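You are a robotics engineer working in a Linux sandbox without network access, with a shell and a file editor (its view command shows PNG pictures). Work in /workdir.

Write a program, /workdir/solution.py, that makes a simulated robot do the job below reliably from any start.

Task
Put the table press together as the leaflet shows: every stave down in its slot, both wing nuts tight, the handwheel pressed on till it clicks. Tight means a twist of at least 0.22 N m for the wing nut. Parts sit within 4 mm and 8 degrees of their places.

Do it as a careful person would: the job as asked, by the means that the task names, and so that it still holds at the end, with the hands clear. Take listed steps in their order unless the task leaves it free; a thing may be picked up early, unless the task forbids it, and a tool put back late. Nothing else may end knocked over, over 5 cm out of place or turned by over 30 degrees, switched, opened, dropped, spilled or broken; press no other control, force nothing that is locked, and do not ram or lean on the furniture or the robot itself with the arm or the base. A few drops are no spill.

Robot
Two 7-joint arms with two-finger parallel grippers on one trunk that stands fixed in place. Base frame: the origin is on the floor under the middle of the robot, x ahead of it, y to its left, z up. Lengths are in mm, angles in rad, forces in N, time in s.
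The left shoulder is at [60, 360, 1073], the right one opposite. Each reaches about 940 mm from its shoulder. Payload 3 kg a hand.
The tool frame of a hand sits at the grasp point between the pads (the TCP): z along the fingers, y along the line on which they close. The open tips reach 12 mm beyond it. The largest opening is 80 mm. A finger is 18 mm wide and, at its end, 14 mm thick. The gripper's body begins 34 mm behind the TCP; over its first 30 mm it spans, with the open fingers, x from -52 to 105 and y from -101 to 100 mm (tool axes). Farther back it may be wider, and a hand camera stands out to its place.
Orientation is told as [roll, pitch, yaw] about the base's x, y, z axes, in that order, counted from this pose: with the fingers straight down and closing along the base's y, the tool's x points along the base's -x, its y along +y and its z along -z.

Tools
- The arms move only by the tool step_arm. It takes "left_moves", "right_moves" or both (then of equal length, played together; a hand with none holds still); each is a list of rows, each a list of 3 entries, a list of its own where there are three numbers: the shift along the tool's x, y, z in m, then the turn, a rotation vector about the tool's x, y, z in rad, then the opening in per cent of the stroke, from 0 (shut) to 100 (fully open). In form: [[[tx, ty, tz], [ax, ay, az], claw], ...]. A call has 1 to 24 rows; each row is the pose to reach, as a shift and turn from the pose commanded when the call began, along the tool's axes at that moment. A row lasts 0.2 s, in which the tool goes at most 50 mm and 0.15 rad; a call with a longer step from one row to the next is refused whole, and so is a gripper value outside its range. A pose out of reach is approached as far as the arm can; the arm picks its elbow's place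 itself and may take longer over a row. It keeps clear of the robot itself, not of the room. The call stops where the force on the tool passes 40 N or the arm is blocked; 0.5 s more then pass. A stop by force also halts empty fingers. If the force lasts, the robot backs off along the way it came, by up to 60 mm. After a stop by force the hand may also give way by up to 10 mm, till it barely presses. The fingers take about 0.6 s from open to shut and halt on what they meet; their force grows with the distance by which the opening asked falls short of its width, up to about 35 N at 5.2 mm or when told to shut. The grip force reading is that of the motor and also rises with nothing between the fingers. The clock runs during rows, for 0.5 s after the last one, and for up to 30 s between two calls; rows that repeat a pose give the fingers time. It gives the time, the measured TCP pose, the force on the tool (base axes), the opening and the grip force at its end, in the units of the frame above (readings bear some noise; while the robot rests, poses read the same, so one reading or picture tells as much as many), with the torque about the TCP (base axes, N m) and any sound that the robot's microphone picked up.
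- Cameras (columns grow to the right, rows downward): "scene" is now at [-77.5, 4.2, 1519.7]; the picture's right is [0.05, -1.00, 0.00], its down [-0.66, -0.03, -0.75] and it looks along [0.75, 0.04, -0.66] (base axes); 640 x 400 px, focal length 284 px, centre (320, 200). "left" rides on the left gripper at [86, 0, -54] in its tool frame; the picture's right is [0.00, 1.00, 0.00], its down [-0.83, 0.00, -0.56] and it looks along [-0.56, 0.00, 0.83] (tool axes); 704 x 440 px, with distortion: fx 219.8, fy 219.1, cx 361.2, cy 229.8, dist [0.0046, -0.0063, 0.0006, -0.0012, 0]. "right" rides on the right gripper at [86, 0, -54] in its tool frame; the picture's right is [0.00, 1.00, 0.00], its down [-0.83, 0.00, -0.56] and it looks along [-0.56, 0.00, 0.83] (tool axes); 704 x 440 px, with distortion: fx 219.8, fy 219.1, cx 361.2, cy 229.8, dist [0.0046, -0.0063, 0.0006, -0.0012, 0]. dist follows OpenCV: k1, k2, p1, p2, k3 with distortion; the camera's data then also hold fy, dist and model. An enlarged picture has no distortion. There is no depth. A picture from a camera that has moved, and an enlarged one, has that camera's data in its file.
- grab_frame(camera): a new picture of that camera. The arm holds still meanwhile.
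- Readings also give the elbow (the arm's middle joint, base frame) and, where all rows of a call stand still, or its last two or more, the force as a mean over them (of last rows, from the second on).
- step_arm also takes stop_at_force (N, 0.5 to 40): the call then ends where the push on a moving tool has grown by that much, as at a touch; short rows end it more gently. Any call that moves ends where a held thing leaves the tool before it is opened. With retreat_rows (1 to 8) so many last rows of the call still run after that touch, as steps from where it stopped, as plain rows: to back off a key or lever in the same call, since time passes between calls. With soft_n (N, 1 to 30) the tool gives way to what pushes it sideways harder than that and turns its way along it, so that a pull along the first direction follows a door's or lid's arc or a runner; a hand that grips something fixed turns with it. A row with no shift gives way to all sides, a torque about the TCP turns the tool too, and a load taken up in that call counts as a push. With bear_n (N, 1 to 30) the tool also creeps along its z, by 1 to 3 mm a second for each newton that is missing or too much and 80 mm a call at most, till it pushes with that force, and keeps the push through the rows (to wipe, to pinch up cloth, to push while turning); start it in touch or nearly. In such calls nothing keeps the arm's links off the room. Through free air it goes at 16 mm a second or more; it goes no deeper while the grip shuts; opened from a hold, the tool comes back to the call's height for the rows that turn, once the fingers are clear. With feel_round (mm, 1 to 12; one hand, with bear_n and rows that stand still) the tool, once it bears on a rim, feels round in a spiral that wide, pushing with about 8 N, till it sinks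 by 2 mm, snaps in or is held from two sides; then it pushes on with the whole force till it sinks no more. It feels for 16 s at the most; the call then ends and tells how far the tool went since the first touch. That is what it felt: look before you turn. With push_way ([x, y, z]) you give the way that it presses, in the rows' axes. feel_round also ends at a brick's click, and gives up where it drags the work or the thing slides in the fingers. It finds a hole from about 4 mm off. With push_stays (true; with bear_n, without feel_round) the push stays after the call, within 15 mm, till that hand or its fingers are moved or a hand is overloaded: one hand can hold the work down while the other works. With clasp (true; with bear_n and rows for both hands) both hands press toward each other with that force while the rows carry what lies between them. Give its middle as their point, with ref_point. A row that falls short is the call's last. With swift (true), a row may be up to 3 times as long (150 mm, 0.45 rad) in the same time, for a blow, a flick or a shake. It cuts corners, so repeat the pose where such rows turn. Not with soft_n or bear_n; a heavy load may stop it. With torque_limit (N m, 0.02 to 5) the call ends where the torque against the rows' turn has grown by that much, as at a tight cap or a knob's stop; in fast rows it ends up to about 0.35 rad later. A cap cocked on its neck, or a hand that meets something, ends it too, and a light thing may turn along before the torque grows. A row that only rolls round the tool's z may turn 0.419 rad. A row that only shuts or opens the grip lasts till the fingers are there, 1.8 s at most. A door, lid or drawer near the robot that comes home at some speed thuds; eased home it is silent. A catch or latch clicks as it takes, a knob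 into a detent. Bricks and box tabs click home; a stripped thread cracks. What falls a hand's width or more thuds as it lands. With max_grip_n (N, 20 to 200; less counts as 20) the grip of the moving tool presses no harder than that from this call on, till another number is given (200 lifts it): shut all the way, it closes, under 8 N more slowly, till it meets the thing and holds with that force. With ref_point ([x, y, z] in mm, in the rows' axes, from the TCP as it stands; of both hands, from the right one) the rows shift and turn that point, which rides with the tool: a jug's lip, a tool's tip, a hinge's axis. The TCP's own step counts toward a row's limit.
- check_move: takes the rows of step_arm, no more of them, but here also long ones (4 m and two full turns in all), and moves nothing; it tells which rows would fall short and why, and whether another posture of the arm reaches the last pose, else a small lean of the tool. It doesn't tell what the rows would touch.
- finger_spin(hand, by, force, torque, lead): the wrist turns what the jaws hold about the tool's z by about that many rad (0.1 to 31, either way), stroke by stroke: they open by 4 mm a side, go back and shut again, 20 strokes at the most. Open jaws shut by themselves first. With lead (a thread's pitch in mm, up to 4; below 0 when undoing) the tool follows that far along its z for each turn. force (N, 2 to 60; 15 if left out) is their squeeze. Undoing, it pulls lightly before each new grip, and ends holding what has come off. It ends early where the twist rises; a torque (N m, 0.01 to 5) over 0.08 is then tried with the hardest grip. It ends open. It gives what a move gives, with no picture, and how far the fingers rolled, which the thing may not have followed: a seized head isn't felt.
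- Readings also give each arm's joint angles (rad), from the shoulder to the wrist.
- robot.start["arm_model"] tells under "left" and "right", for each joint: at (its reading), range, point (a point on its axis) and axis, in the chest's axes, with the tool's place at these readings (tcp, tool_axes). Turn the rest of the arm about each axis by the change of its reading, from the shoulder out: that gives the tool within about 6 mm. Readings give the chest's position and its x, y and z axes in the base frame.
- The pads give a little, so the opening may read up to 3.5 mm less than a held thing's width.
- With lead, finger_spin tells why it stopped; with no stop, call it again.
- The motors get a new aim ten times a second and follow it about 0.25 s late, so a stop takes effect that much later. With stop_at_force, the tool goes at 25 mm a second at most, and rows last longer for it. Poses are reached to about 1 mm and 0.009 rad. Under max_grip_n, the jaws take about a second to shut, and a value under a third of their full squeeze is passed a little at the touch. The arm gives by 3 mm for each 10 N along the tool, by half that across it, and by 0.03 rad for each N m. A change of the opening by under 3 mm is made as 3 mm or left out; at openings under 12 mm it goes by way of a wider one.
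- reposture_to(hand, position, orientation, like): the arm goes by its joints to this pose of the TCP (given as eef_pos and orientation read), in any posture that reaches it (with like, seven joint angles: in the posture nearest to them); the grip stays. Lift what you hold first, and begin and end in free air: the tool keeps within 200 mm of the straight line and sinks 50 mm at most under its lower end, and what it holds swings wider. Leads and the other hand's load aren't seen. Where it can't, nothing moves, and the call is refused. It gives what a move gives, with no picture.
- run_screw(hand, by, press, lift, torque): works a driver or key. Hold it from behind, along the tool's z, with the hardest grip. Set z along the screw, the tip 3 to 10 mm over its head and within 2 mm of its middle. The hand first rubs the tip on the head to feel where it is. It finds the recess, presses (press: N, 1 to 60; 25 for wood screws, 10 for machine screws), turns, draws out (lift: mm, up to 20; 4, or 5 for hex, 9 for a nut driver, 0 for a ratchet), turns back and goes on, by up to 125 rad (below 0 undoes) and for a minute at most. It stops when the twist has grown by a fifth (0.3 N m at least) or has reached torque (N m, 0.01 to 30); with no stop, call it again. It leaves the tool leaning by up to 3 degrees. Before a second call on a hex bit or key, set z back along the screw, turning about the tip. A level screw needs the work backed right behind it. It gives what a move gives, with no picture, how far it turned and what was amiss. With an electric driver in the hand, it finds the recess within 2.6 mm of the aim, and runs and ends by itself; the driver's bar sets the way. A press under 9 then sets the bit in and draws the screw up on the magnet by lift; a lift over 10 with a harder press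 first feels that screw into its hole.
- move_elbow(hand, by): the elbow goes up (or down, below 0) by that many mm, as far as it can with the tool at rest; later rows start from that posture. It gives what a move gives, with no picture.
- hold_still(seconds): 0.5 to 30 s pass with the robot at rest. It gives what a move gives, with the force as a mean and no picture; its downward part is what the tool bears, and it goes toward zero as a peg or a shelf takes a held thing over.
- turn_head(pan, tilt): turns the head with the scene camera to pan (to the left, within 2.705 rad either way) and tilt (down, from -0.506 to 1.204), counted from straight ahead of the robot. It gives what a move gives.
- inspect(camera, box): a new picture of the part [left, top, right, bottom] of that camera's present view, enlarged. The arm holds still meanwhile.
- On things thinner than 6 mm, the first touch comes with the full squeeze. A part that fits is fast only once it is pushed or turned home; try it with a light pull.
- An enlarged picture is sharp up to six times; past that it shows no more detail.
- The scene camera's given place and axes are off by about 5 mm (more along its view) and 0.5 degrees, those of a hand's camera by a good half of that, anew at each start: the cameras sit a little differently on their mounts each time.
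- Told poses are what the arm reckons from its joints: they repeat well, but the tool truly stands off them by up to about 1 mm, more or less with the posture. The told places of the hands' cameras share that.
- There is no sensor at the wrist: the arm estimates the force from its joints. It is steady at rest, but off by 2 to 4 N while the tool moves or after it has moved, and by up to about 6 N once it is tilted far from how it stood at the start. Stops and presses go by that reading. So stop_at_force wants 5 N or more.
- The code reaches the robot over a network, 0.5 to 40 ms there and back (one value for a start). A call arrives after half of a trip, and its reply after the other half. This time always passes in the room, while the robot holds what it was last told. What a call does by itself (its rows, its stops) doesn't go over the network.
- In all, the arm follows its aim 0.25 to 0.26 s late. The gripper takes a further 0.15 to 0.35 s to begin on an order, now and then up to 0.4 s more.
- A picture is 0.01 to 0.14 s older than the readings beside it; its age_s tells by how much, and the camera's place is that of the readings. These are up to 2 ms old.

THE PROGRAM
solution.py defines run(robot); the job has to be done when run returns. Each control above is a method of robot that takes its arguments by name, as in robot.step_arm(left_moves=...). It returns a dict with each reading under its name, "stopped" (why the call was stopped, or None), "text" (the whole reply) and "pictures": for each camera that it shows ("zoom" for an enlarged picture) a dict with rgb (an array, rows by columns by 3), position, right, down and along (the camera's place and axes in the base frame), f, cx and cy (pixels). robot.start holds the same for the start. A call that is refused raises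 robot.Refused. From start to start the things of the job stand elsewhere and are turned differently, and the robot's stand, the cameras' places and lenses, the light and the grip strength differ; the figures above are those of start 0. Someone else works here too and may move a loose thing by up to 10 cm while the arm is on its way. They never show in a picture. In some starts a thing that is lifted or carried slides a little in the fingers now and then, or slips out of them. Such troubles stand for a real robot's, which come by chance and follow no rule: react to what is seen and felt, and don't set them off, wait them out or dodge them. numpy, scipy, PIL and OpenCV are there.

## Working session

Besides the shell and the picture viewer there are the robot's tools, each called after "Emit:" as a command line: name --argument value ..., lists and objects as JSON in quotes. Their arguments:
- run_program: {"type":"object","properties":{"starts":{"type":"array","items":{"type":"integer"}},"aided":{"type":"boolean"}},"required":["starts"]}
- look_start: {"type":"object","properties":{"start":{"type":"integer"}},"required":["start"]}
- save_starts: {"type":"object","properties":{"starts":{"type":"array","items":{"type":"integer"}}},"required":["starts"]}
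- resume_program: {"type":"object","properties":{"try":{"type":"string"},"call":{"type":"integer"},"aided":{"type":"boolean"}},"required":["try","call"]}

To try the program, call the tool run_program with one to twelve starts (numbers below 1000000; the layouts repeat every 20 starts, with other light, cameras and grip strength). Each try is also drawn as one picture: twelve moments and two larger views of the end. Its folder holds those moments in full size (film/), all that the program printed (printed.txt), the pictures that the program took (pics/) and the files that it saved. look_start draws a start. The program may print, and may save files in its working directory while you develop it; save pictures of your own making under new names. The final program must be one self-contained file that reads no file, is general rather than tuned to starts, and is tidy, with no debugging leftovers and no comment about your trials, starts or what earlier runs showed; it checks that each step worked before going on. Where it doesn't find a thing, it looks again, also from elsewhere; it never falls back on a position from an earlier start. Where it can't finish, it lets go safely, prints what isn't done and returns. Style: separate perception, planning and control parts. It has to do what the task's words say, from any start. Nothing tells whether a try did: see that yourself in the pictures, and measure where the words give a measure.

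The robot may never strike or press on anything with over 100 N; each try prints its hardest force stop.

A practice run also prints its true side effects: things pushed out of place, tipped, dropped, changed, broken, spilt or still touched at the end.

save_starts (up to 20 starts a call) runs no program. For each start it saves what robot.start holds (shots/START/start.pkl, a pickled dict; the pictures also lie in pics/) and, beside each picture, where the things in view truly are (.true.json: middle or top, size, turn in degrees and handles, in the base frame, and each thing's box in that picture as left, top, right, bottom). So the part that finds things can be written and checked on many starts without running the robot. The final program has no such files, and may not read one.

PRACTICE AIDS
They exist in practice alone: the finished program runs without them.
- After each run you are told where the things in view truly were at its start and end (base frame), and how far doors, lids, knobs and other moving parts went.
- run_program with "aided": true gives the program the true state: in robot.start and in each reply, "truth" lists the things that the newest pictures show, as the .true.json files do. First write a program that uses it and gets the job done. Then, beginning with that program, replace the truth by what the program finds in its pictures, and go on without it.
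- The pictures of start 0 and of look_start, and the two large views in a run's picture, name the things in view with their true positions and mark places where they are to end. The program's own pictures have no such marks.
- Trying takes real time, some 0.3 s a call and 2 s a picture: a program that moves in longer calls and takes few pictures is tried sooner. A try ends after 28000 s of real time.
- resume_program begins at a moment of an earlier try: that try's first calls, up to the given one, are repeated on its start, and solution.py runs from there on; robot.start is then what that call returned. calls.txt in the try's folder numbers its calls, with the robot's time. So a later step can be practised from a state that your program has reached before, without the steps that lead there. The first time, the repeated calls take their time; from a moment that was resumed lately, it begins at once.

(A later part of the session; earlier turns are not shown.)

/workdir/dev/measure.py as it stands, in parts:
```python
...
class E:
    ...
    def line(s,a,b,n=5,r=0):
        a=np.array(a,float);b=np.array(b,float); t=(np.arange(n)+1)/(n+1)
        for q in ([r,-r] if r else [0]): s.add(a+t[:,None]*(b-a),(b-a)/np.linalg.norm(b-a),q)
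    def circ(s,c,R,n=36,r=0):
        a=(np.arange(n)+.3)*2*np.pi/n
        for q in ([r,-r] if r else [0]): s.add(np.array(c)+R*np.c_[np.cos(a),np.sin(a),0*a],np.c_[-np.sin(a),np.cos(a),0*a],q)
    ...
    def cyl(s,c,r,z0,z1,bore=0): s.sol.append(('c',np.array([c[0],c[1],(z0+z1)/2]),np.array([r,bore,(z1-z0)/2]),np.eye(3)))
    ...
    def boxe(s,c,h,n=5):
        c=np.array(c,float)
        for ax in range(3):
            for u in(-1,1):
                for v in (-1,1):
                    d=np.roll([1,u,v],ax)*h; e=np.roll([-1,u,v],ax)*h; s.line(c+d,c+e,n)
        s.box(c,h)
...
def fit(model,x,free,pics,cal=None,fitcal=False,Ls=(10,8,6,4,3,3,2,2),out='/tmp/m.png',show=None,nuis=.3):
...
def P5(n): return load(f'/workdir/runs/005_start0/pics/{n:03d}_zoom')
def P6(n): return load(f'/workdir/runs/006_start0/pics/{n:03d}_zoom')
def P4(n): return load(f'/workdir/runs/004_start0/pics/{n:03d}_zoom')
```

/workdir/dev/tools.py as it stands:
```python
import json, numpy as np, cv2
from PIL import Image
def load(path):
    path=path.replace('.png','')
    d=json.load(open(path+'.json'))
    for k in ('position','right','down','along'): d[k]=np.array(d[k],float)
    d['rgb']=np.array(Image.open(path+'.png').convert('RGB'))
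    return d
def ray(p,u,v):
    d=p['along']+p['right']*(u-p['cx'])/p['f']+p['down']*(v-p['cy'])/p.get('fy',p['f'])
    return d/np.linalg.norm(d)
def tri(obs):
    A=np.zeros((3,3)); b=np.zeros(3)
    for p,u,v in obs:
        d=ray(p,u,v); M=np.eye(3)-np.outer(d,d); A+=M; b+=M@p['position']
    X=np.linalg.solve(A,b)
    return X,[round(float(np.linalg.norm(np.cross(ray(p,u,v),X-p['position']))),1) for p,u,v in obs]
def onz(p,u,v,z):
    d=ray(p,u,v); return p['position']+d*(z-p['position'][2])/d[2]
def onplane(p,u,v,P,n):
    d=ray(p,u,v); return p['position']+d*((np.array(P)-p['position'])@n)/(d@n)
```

View /tmp/m.png

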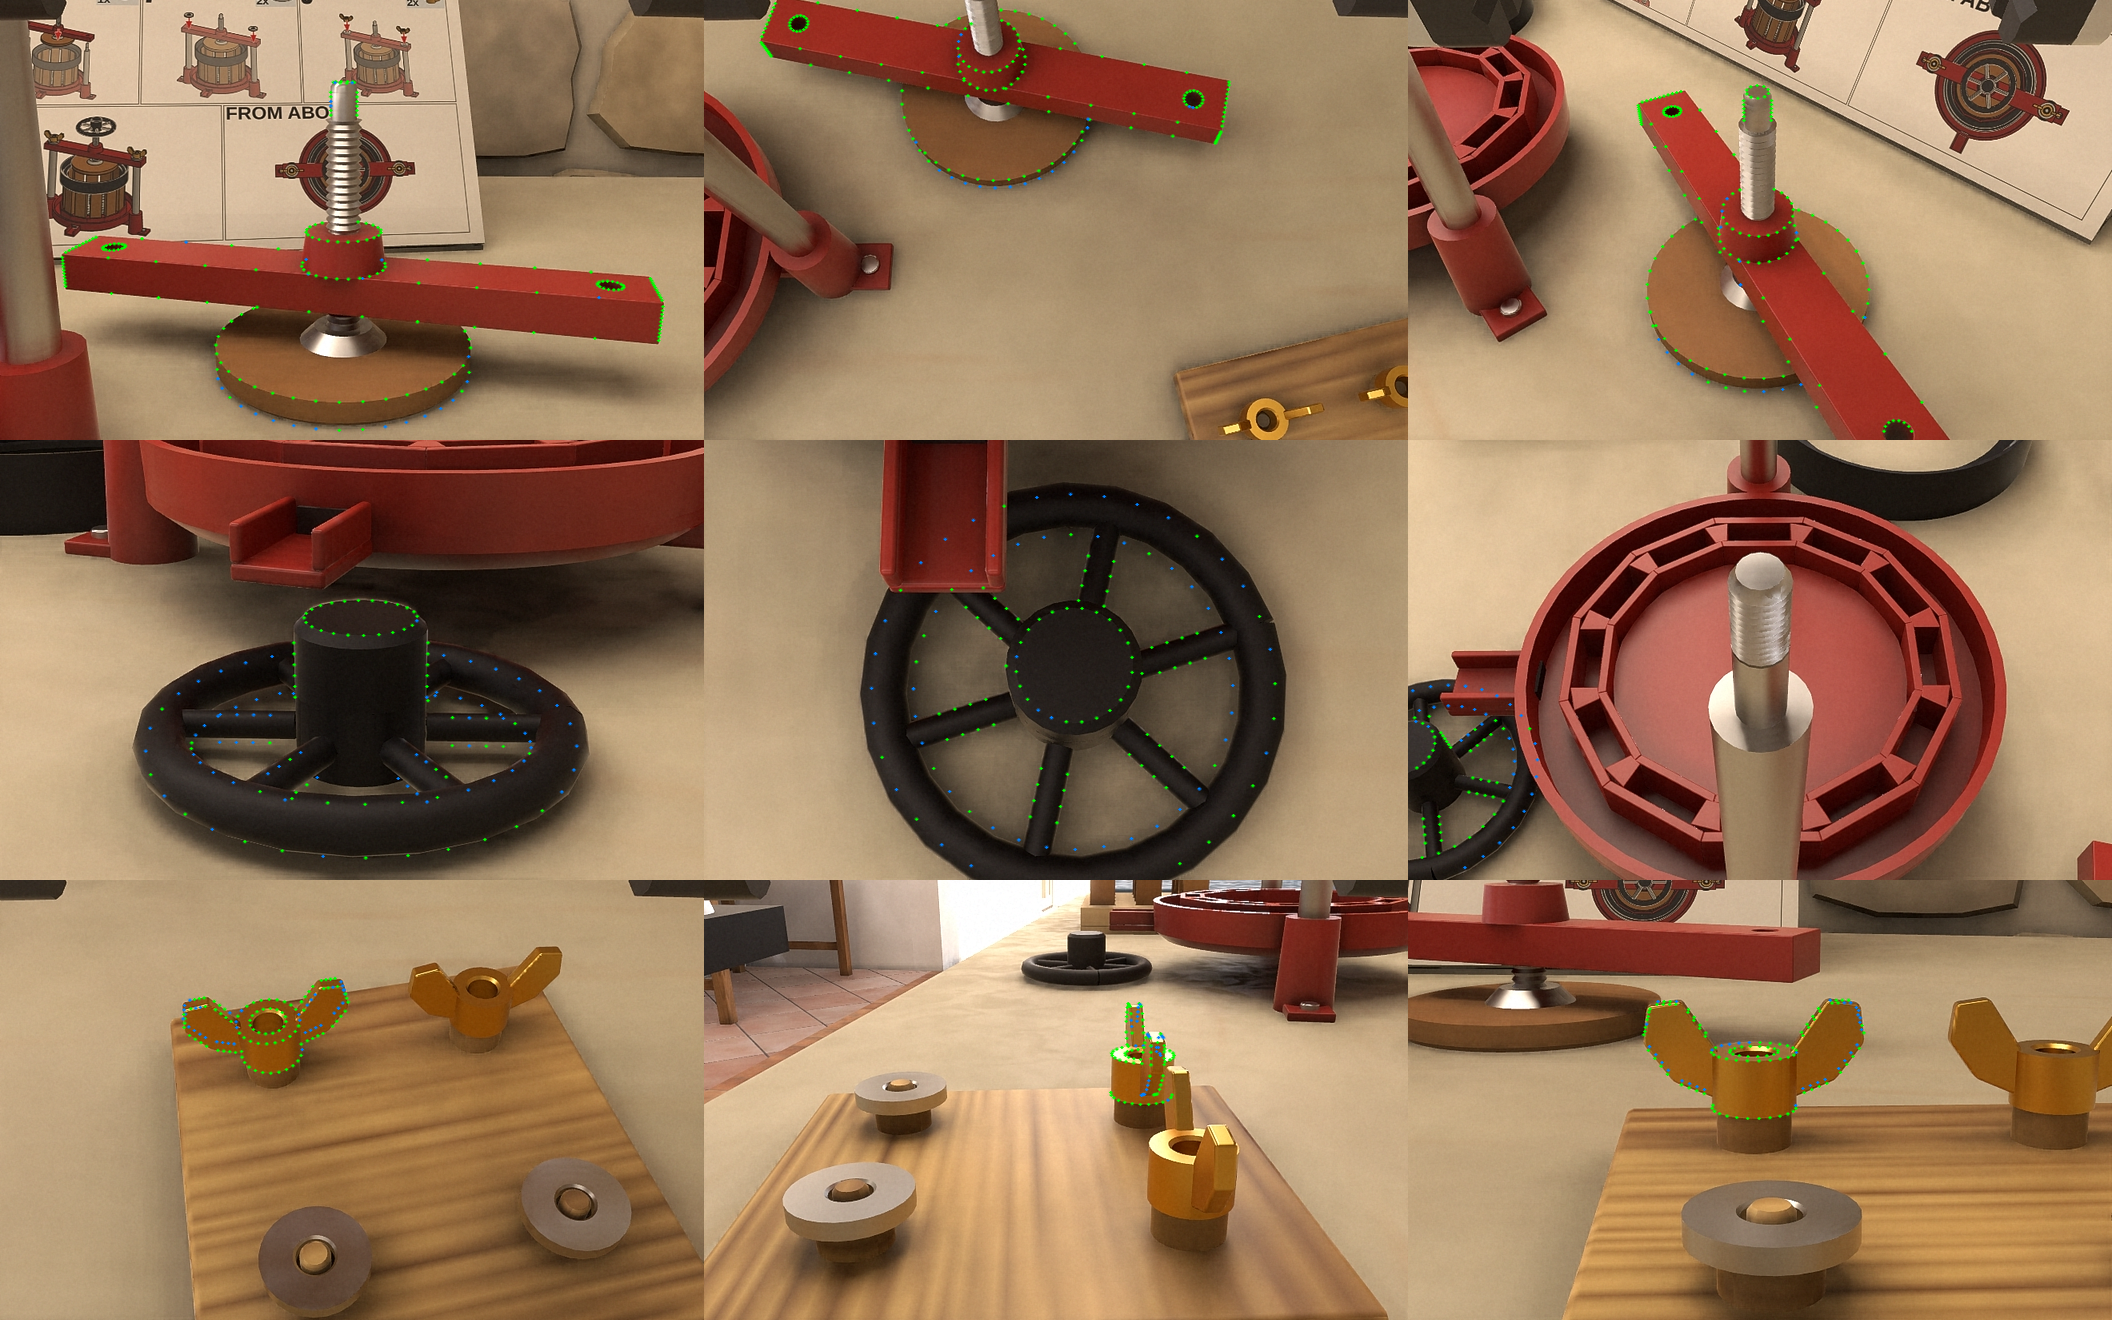

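```bash
cd /workdir/dev; cat > m_parts2.py <<'EOF'
src=open('m_parts.py').read()
from measure import *
import re
for m in re.finditer(r'^def .*?(?=^\S)',src,re.S|re.M): exec(m.group(0))
CR=np.array([-1.09,1.68,2.0,2.43,2.37,2.09]); Z=741.1
LS=(14,12,10,8,6,5,4,3,3,3)
x=dict(x=657.8,y=26.2,z=Z,yaw=-12,rz=5.5,R=40,r=5,hz=30,hr=13,ch=2,sz=6,sr=3)
x,_=fit(wheel,x,[k for k in x if k!='z'],[P5(17),P5(19),P6(15)],CR,Ls=LS[2:],out='/tmp/m1.png')
pics=[P6(n) for n in (40,42,45,47,50)]+[P5(31),P4(28)]
x=dict(x=657.5,y=-331.5,z=Z,yaw=0,z0=20,z1=24,r=13,ri=5.1)
fit(washer,x,['x','y'],pics,CR,Ls=LS,out='/tmp/m3.png')
x=dict(x=725.5,y=-316,z=Z,yaw=-85,z0=20,z1=32,r=9,ri=5.1,t=1.75,za=22.9,xb=16.8,zb=26.2,xc=23.1,zc=34.6,xd=21.3,zd=42.6,xe=14.8,zf=34)
fit(nut,x,['x','y','yaw'],pics,CR,Ls=LS,out='/tmp/m3.png')
def board(x):
    e=E(); e.boxe([0,0,x['h']/2],np.array([x['a'],x['b'],x['h']/2]),10); return e
x=dict(x=684.6,y=-294.5,z=Z,yaw=13,a=55,b=50,h=12)
fit(board,x,[k for k in x if k!='z'],pics,CR,Ls=(24,20,16)+LS,out='/tmp/m2.png',show=[0,1,2])
def rack(x):
    e=E()
    for i in range(3):
        for j in range(4): e.boxe([(i-1)*x['px'],(j-1.5)*x['py'],(x['z1']+x['h'])/2],np.array([x['w'],x['t'],(x['z1']-x['h'])/2]),3)
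    e.boxe([0,0,x['h']/2],np.array([x['a'],x['b'],x['h']/2]),10)
    return e
x=dict(x=680.2,y=349.2,z=740,yaw=5.5,px=46,py=46,z1=108,h=24,w=12.5,t=4.5,a=70,b=92)
pl=[P6(n) for n in (67,70,73)]+[P4(38)]
x,CL=fit(rack,x,['x','y','yaw','h','a','b'],pl,None,fitcal=True,Ls=(14,12,10,8,6,5),out='/tmp/m3.png')
x,CL=fit(rack,x,[k for k in x if k not in('z','z1')],pl,CL,fitcal=True,Ls=LS[3:],out='/tmp/m3.png',show=[0,1,2])
def hoop(x):
    e=E(); e.circ([0,0,x['h']],x['r'],48); e.circ([0,0,0],x['r'],48); e.circ([0,0,x['l1']],x['ri'],48); e.circ([0,0,x['l1']],x['rl'],48); e.circ([0,0,x['l0']],x['ri'],48); e.circ([0,0,0],x['rb'],48)
    e.cyl([0,0],x['r'],0,x['h'],x['r']-2); e.cyl([0,0],x['r'],x['l0'],x['l1'],x['ri']); return e
x=dict(x=866,y=246,z=740,yaw=0,r=75,h=31,l1=17,l0=14,ri=60,rl=69,rb=73.5)
fit(hoop,x,[k for k in x if k not in('z','yaw')],[P6(55),P6(58),P4(34)],CL,Ls=LS,out='/tmp/m4.png')
def plate(x):
    e=E(); e.circ([0,0,x['h']],x['r'],48); e.circ([0,0,0],x['r'],48); e.circ([0,0,x['k']],x['kr']-x['ch'],20); e.circ([0,0,x['k']-x['ch']],x['kr'],20);e.circ([0,0,x['h']],x['kr'],20); e.line([0,0,x['h']],[0,0,x['k']-2],6,x['kr'])
    e.cyl([0,0],x['r'],0,x['h']); e.cyl([0,0],x['kr'],0,x['k']-2); return e
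x=dict(x=911,y=445,z=740,yaw=0,r=53,h=8,k=28,kr=9,ch=2)
fit(plate,x,[k for k in x if k not in('z','yaw')],[P6(61),P6(64),P4(33)],CL,Ls=LS,out='/tmp/m5.png')
EOF
python3 m_parts2.py; python3 -c "
from PIL import Image; import numpy as np
Image.fromarray(np.vstack([np.array(Image.open(f'/tmp/m{i}.png')) for i in (2,3,4,5)])).save('/tmp/m.png')"
```

```text
x=657.86(0.24) y=26.18(0.22) yaw=-12.20(0.15) rz=6.31(0.35) R=39.92(0.10) r=4.74(0.06) hz=29.89(0.32) hr=13.13(0.11) ch=2.19(0.14) sz=6.82(0.33) sr=2.79(0.05)
cal [-1.09  1.68  2.    2.43  2.37  2.09]  res [0.5  0.26 0.42]
off rms [0.03 0.06 0.01 0.05 0.04 0.02]
x=657.37(0.19) y=-333.41(0.20)
cal [-1.09  1.68  2.    2.43  2.37  2.09]  res [1.39 2.21 1.49 1.32 0.51 1.98 1.2 ]
off rms [0.12 0.21 0.07 0.12 0.09 0.03]
x=725.43(0.17) y=-316.66(0.17) yaw=-83.92(0.25)
cal [-1.09  1.68  2.    2.43  2.37  2.09]  res [1.24 1.41 1.17 1.24 0.95 1.01 1.38]
off rms [0.14 0.09 0.02 0.06 0.1  0.02]
x=683.96(0.19) y=-294.52(0.20) yaw=13.87(0.18) a=54.49(0.14) b=49.56(0.17) h=12.58(0.26)
cal [-1.09  1.68  2.    2.43  2.37  2.09]  res [0.87 0.61 0.73 1.05 1.1  1.19 0.9 ]
off rms [0.04 0.05 0.01 0.04 0.04 0.01]
x=680.11(0.41) y=349.55(0.47) yaw=5.78(0.15) h=24.78(0.21) a=67.59(0.18) b=94.00(0.28)
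cal [-1.44  1.89 -0.98  3.6  -3.02 -4.53] [0.72 0.45 0.39 1.31 2.01 1.88] res [1.27 1.6  1.25 1.74]
off rms [0.16 0.2  0.05 0.16 0.17 0.06]
x=679.48(0.39) y=349.63(0.47) yaw=5.54(0.14) px=46.20(0.19) py=45.93(0.17) h=25.24(0.29) w=12.59(0.08) t=4.45(0.06) a=66.62(0.31) b=95.21(0.33)
cal [-2.55  1.48  0.01  2.26 -2.67 -4.27] [0.67 0.45 0.89 1.29 1.84 1.72] res [0.51 0.92 0.58 0.7 ]
off rms [0.1  0.16 0.08 0.22 0.12 0.05]
x=865.45(0.28) y=246.04(0.28) r=75.42(0.15) h=31.33(0.26) l1=17.36(0.29) l0=14.19(0.31) ri=60.45(0.12) rl=69.38(0.19) rb=75.37(0.23)
cal [-2.55  1.48  0.01  2.26 -2.67 -4.27]  res [0.21 0.22 0.35]
off rms [0.43 0.11 0.14 0.12 0.39 0.06]
x=910.73(0.25) y=445.14(0.21) r=53.62(0.09) h=9.88(0.17) k=28.15(0.18) kr=9.09(0.06) ch=2.08(0.09)
cal [-2.55  1.48  0.01  2.26 -2.67 -4.27]  res [0.27 0.19 0.34]
off rms [0.28 0.12 0.11 0.12 0.27 0.03]
```

View /tmp/m.png

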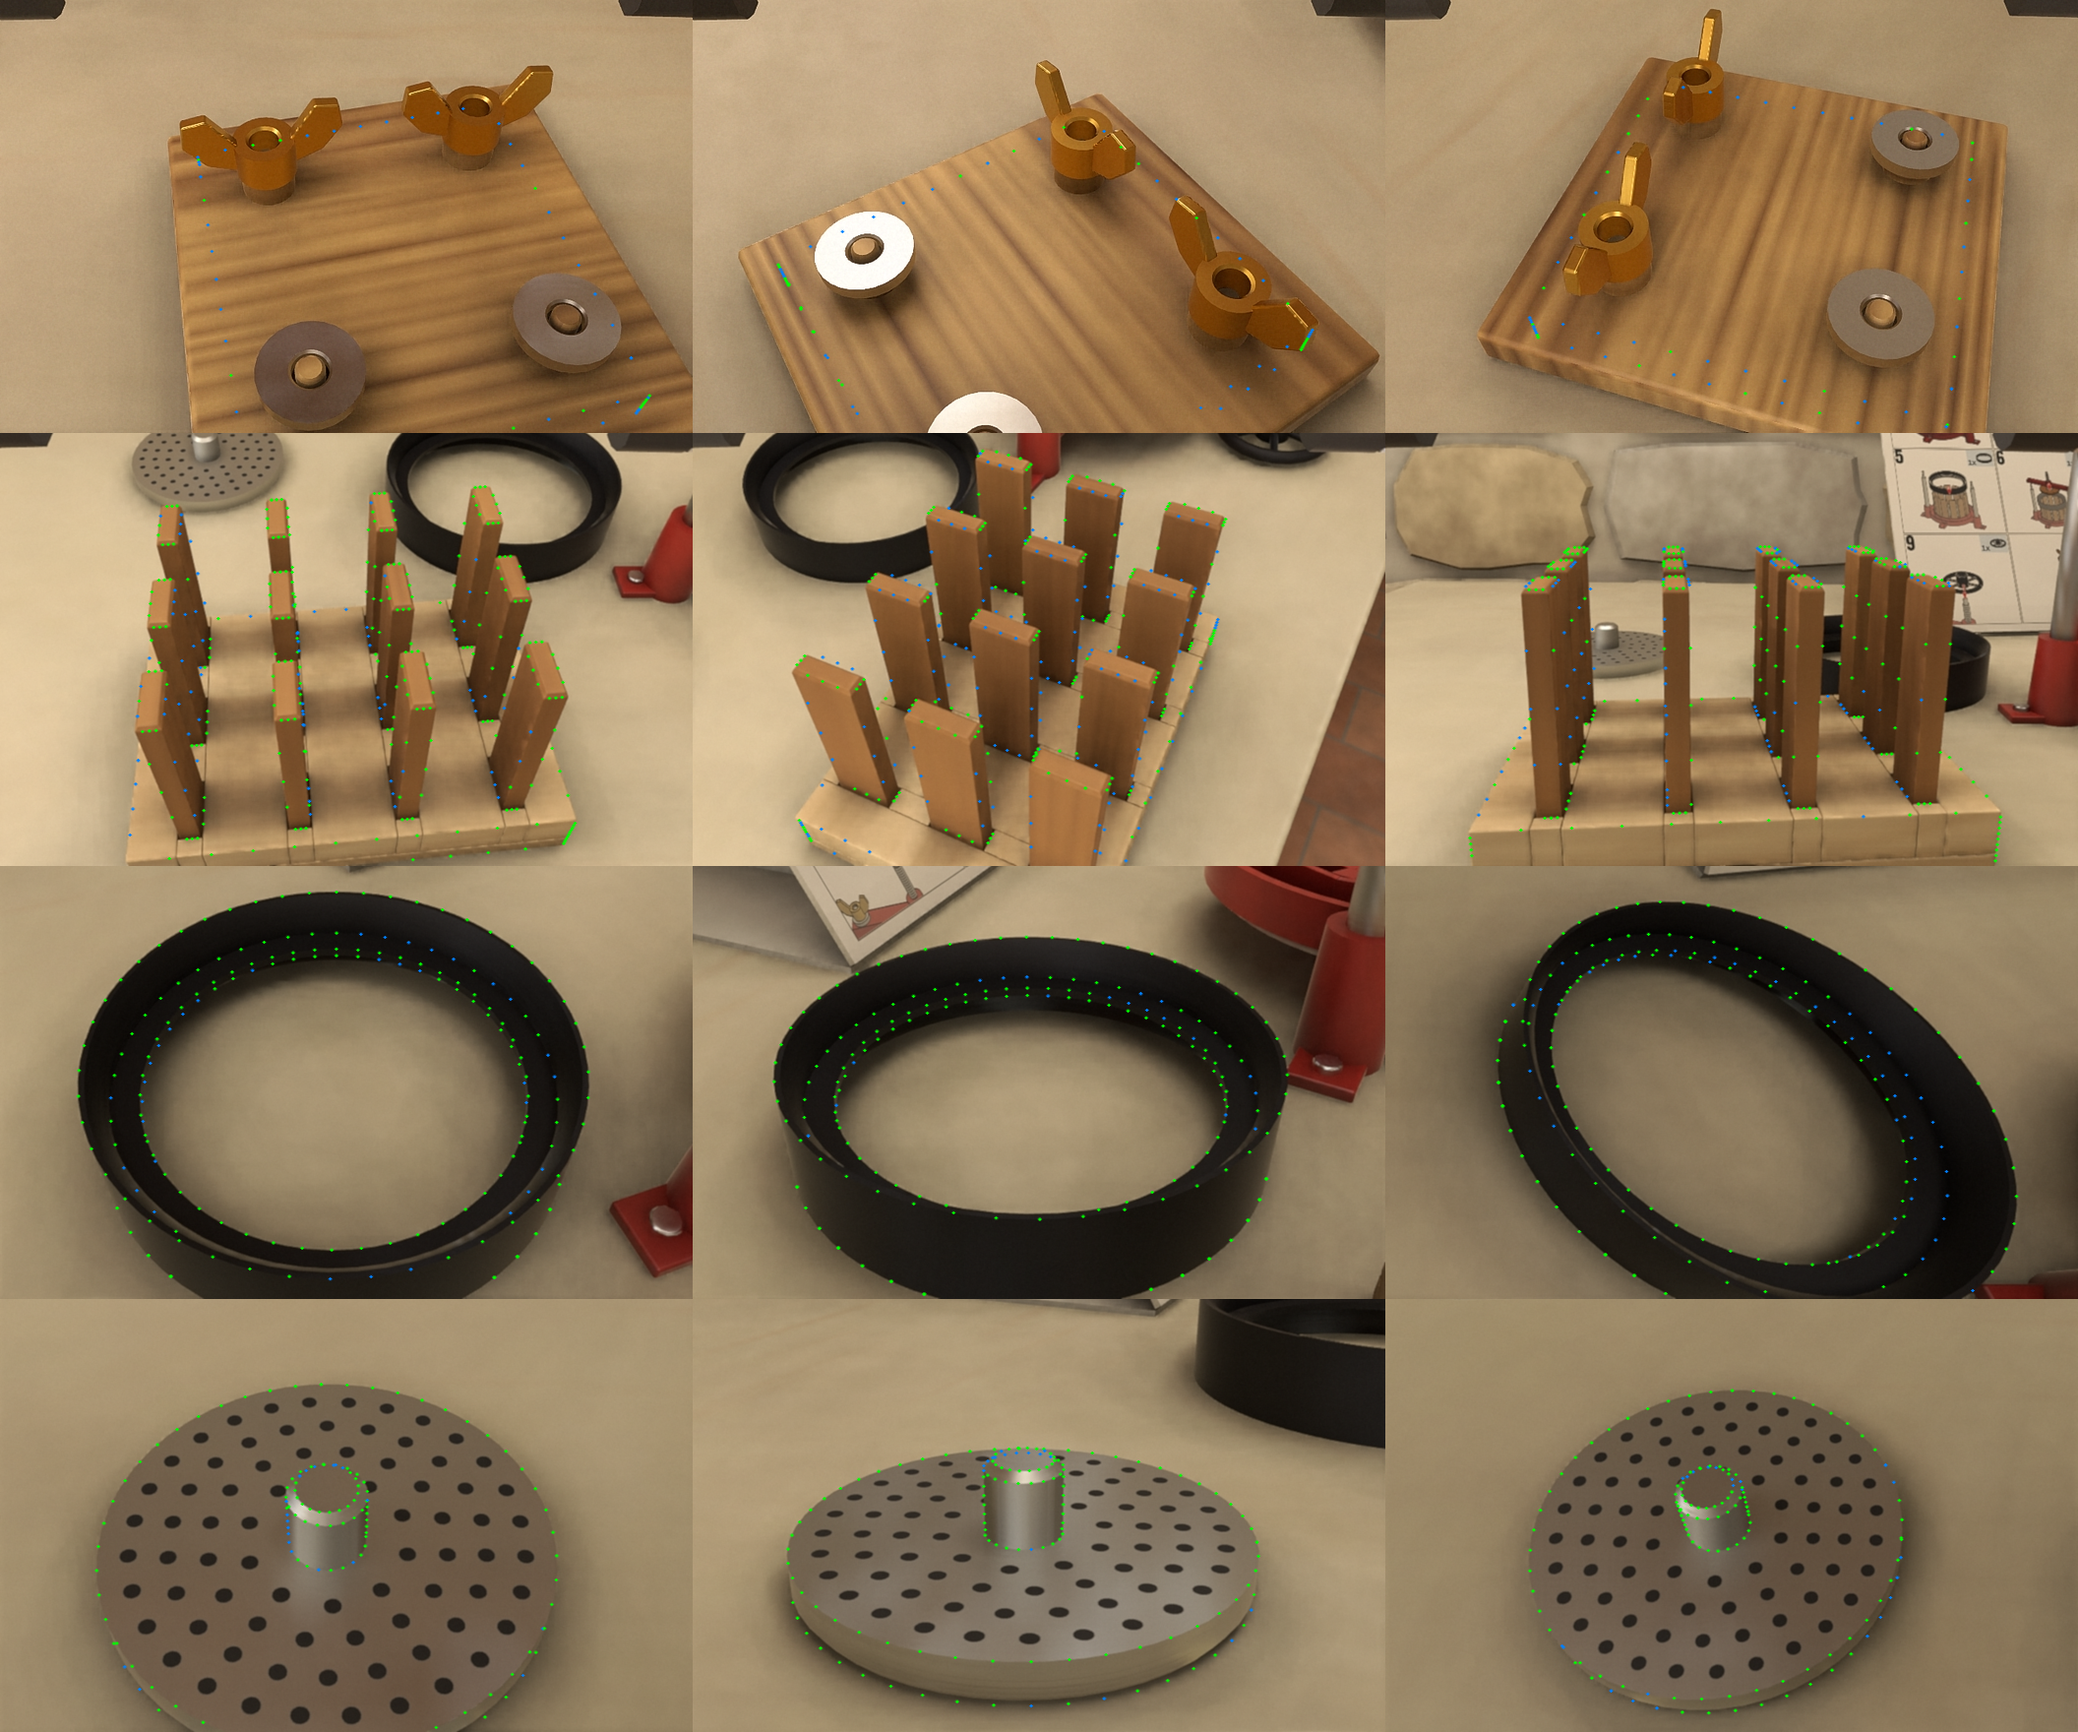

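```bash
cd /workdir/dev; cat > m_parts3.py <<'EOF'
src=open('m_parts.py').read()+open('m_parts2.py').read()
from measure import *
import re
for m in re.finditer(r'^def .*?(?=^\S)',src,re.S|re.M): exec(m.group(0))
CR=np.array([-1.09,1.68,2.0,2.43,2.37,2.09]); Z=741.1
LS=(14,12,10,8,6,5,4,3,3,3)
pics=[P6(n) for n in (40,42,45,47,50)]+[P5(31),P4(28)]
p=dict(pics[2]); p['position']=p['position']+np.c_[p['right'],p['down'],p['along']]@CR[:3]
f=lambda X,Y,z: onz(p,704-(X/.9943-1408),442-Y/.9943,z)
w=f(1935,141,765); n=f(1715,74,773); print(w,n)
cs=np.array([f(1668,58,753),f(2028,127,753),f(1496,338,753)]); print(cs,np.linalg.norm(cs[1]-cs[0]),np.linalg.norm(cs[2]-cs[0]))
x=dict(x=w[0],y=w[1],z=Z,yaw=0,z0=20,z1=24,r=13,ri=5.1)
fit(washer,x,['x','y'],pics,CR,Ls=LS,out='/tmp/m3.png')
x=dict(x=n[0],y=n[1],z=Z,yaw=-85,z0=20,z1=32,r=9,ri=5.1,t=1.75,za=22.9,xb=16.8,zb=26.2,xc=23.1,zc=34.6,xd=21.3,zd=42.6,xe=14.8,zf=34)
fit(nut,x,['x','y','yaw'],pics,CR,Ls=LS,out='/tmp/m3.png')
c=(cs[1]+cs[2])/2
x=dict(x=c[0],y=c[1],z=Z,yaw=13,a=np.linalg.norm(cs[1]-cs[0])/2,b=np.linalg.norm(cs[2]-cs[0])/2,h=12)
fit(board,x,[k for k in x if k!='z'],pics,CR,Ls=LS,out='/tmp/m2.png',show=[0,1,2])
EOF
python3 m_parts3.py
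```

```text
[ 657.52 -336.37  765.  ] [ 726.02 -322.43  773.  ]
[[ 759.89 -343.1   753.  ]
 [ 635.48 -371.09  753.  ]
 [ 732.64 -223.91  753.  ]] 127.52863517866551 122.2643502669273
x=657.66(0.15) y=-335.17(0.16)
cal [-1.09  1.68  2.    2.43  2.37  2.09]  res [0.1  0.15 0.15 0.12 0.12  nan 0.19]
off rms [0.07 0.13 0.02 0.1  0.05 0.03]
x=725.69(0.17) y=-320.54(0.16) yaw=-85.39(0.24)
cal [-1.09  1.68  2.    2.43  2.37  2.09]  res [1.04 1.38 0.93 1.4  1.12 0.55 0.84]
off rms [0.17 0.18 0.05 0.16 0.13 0.05]
x=684.64(0.19) y=-296.33(0.15) yaw=12.60(0.10) a=64.49(0.14) b=61.47(0.12) h=11.50(0.27)
cal [-1.09  1.68  2.    2.43  2.37  2.09]  res [0.34 0.27 0.4  0.24 0.19 0.36 0.51]
off rms [0.13 0.07 0.08 0.06 0.11 0.02]
numpy/_core/fromnumeric.py:3860: RuntimeWarning: Mean of empty slice.
  return _methods._mean(a, axis=axis, dtype=dtype,
numpy/_core/_methods.py:144: RuntimeWarning: invalid value encountered in scalar divide
  ret = ret.dtype.type(ret / rcount)
```

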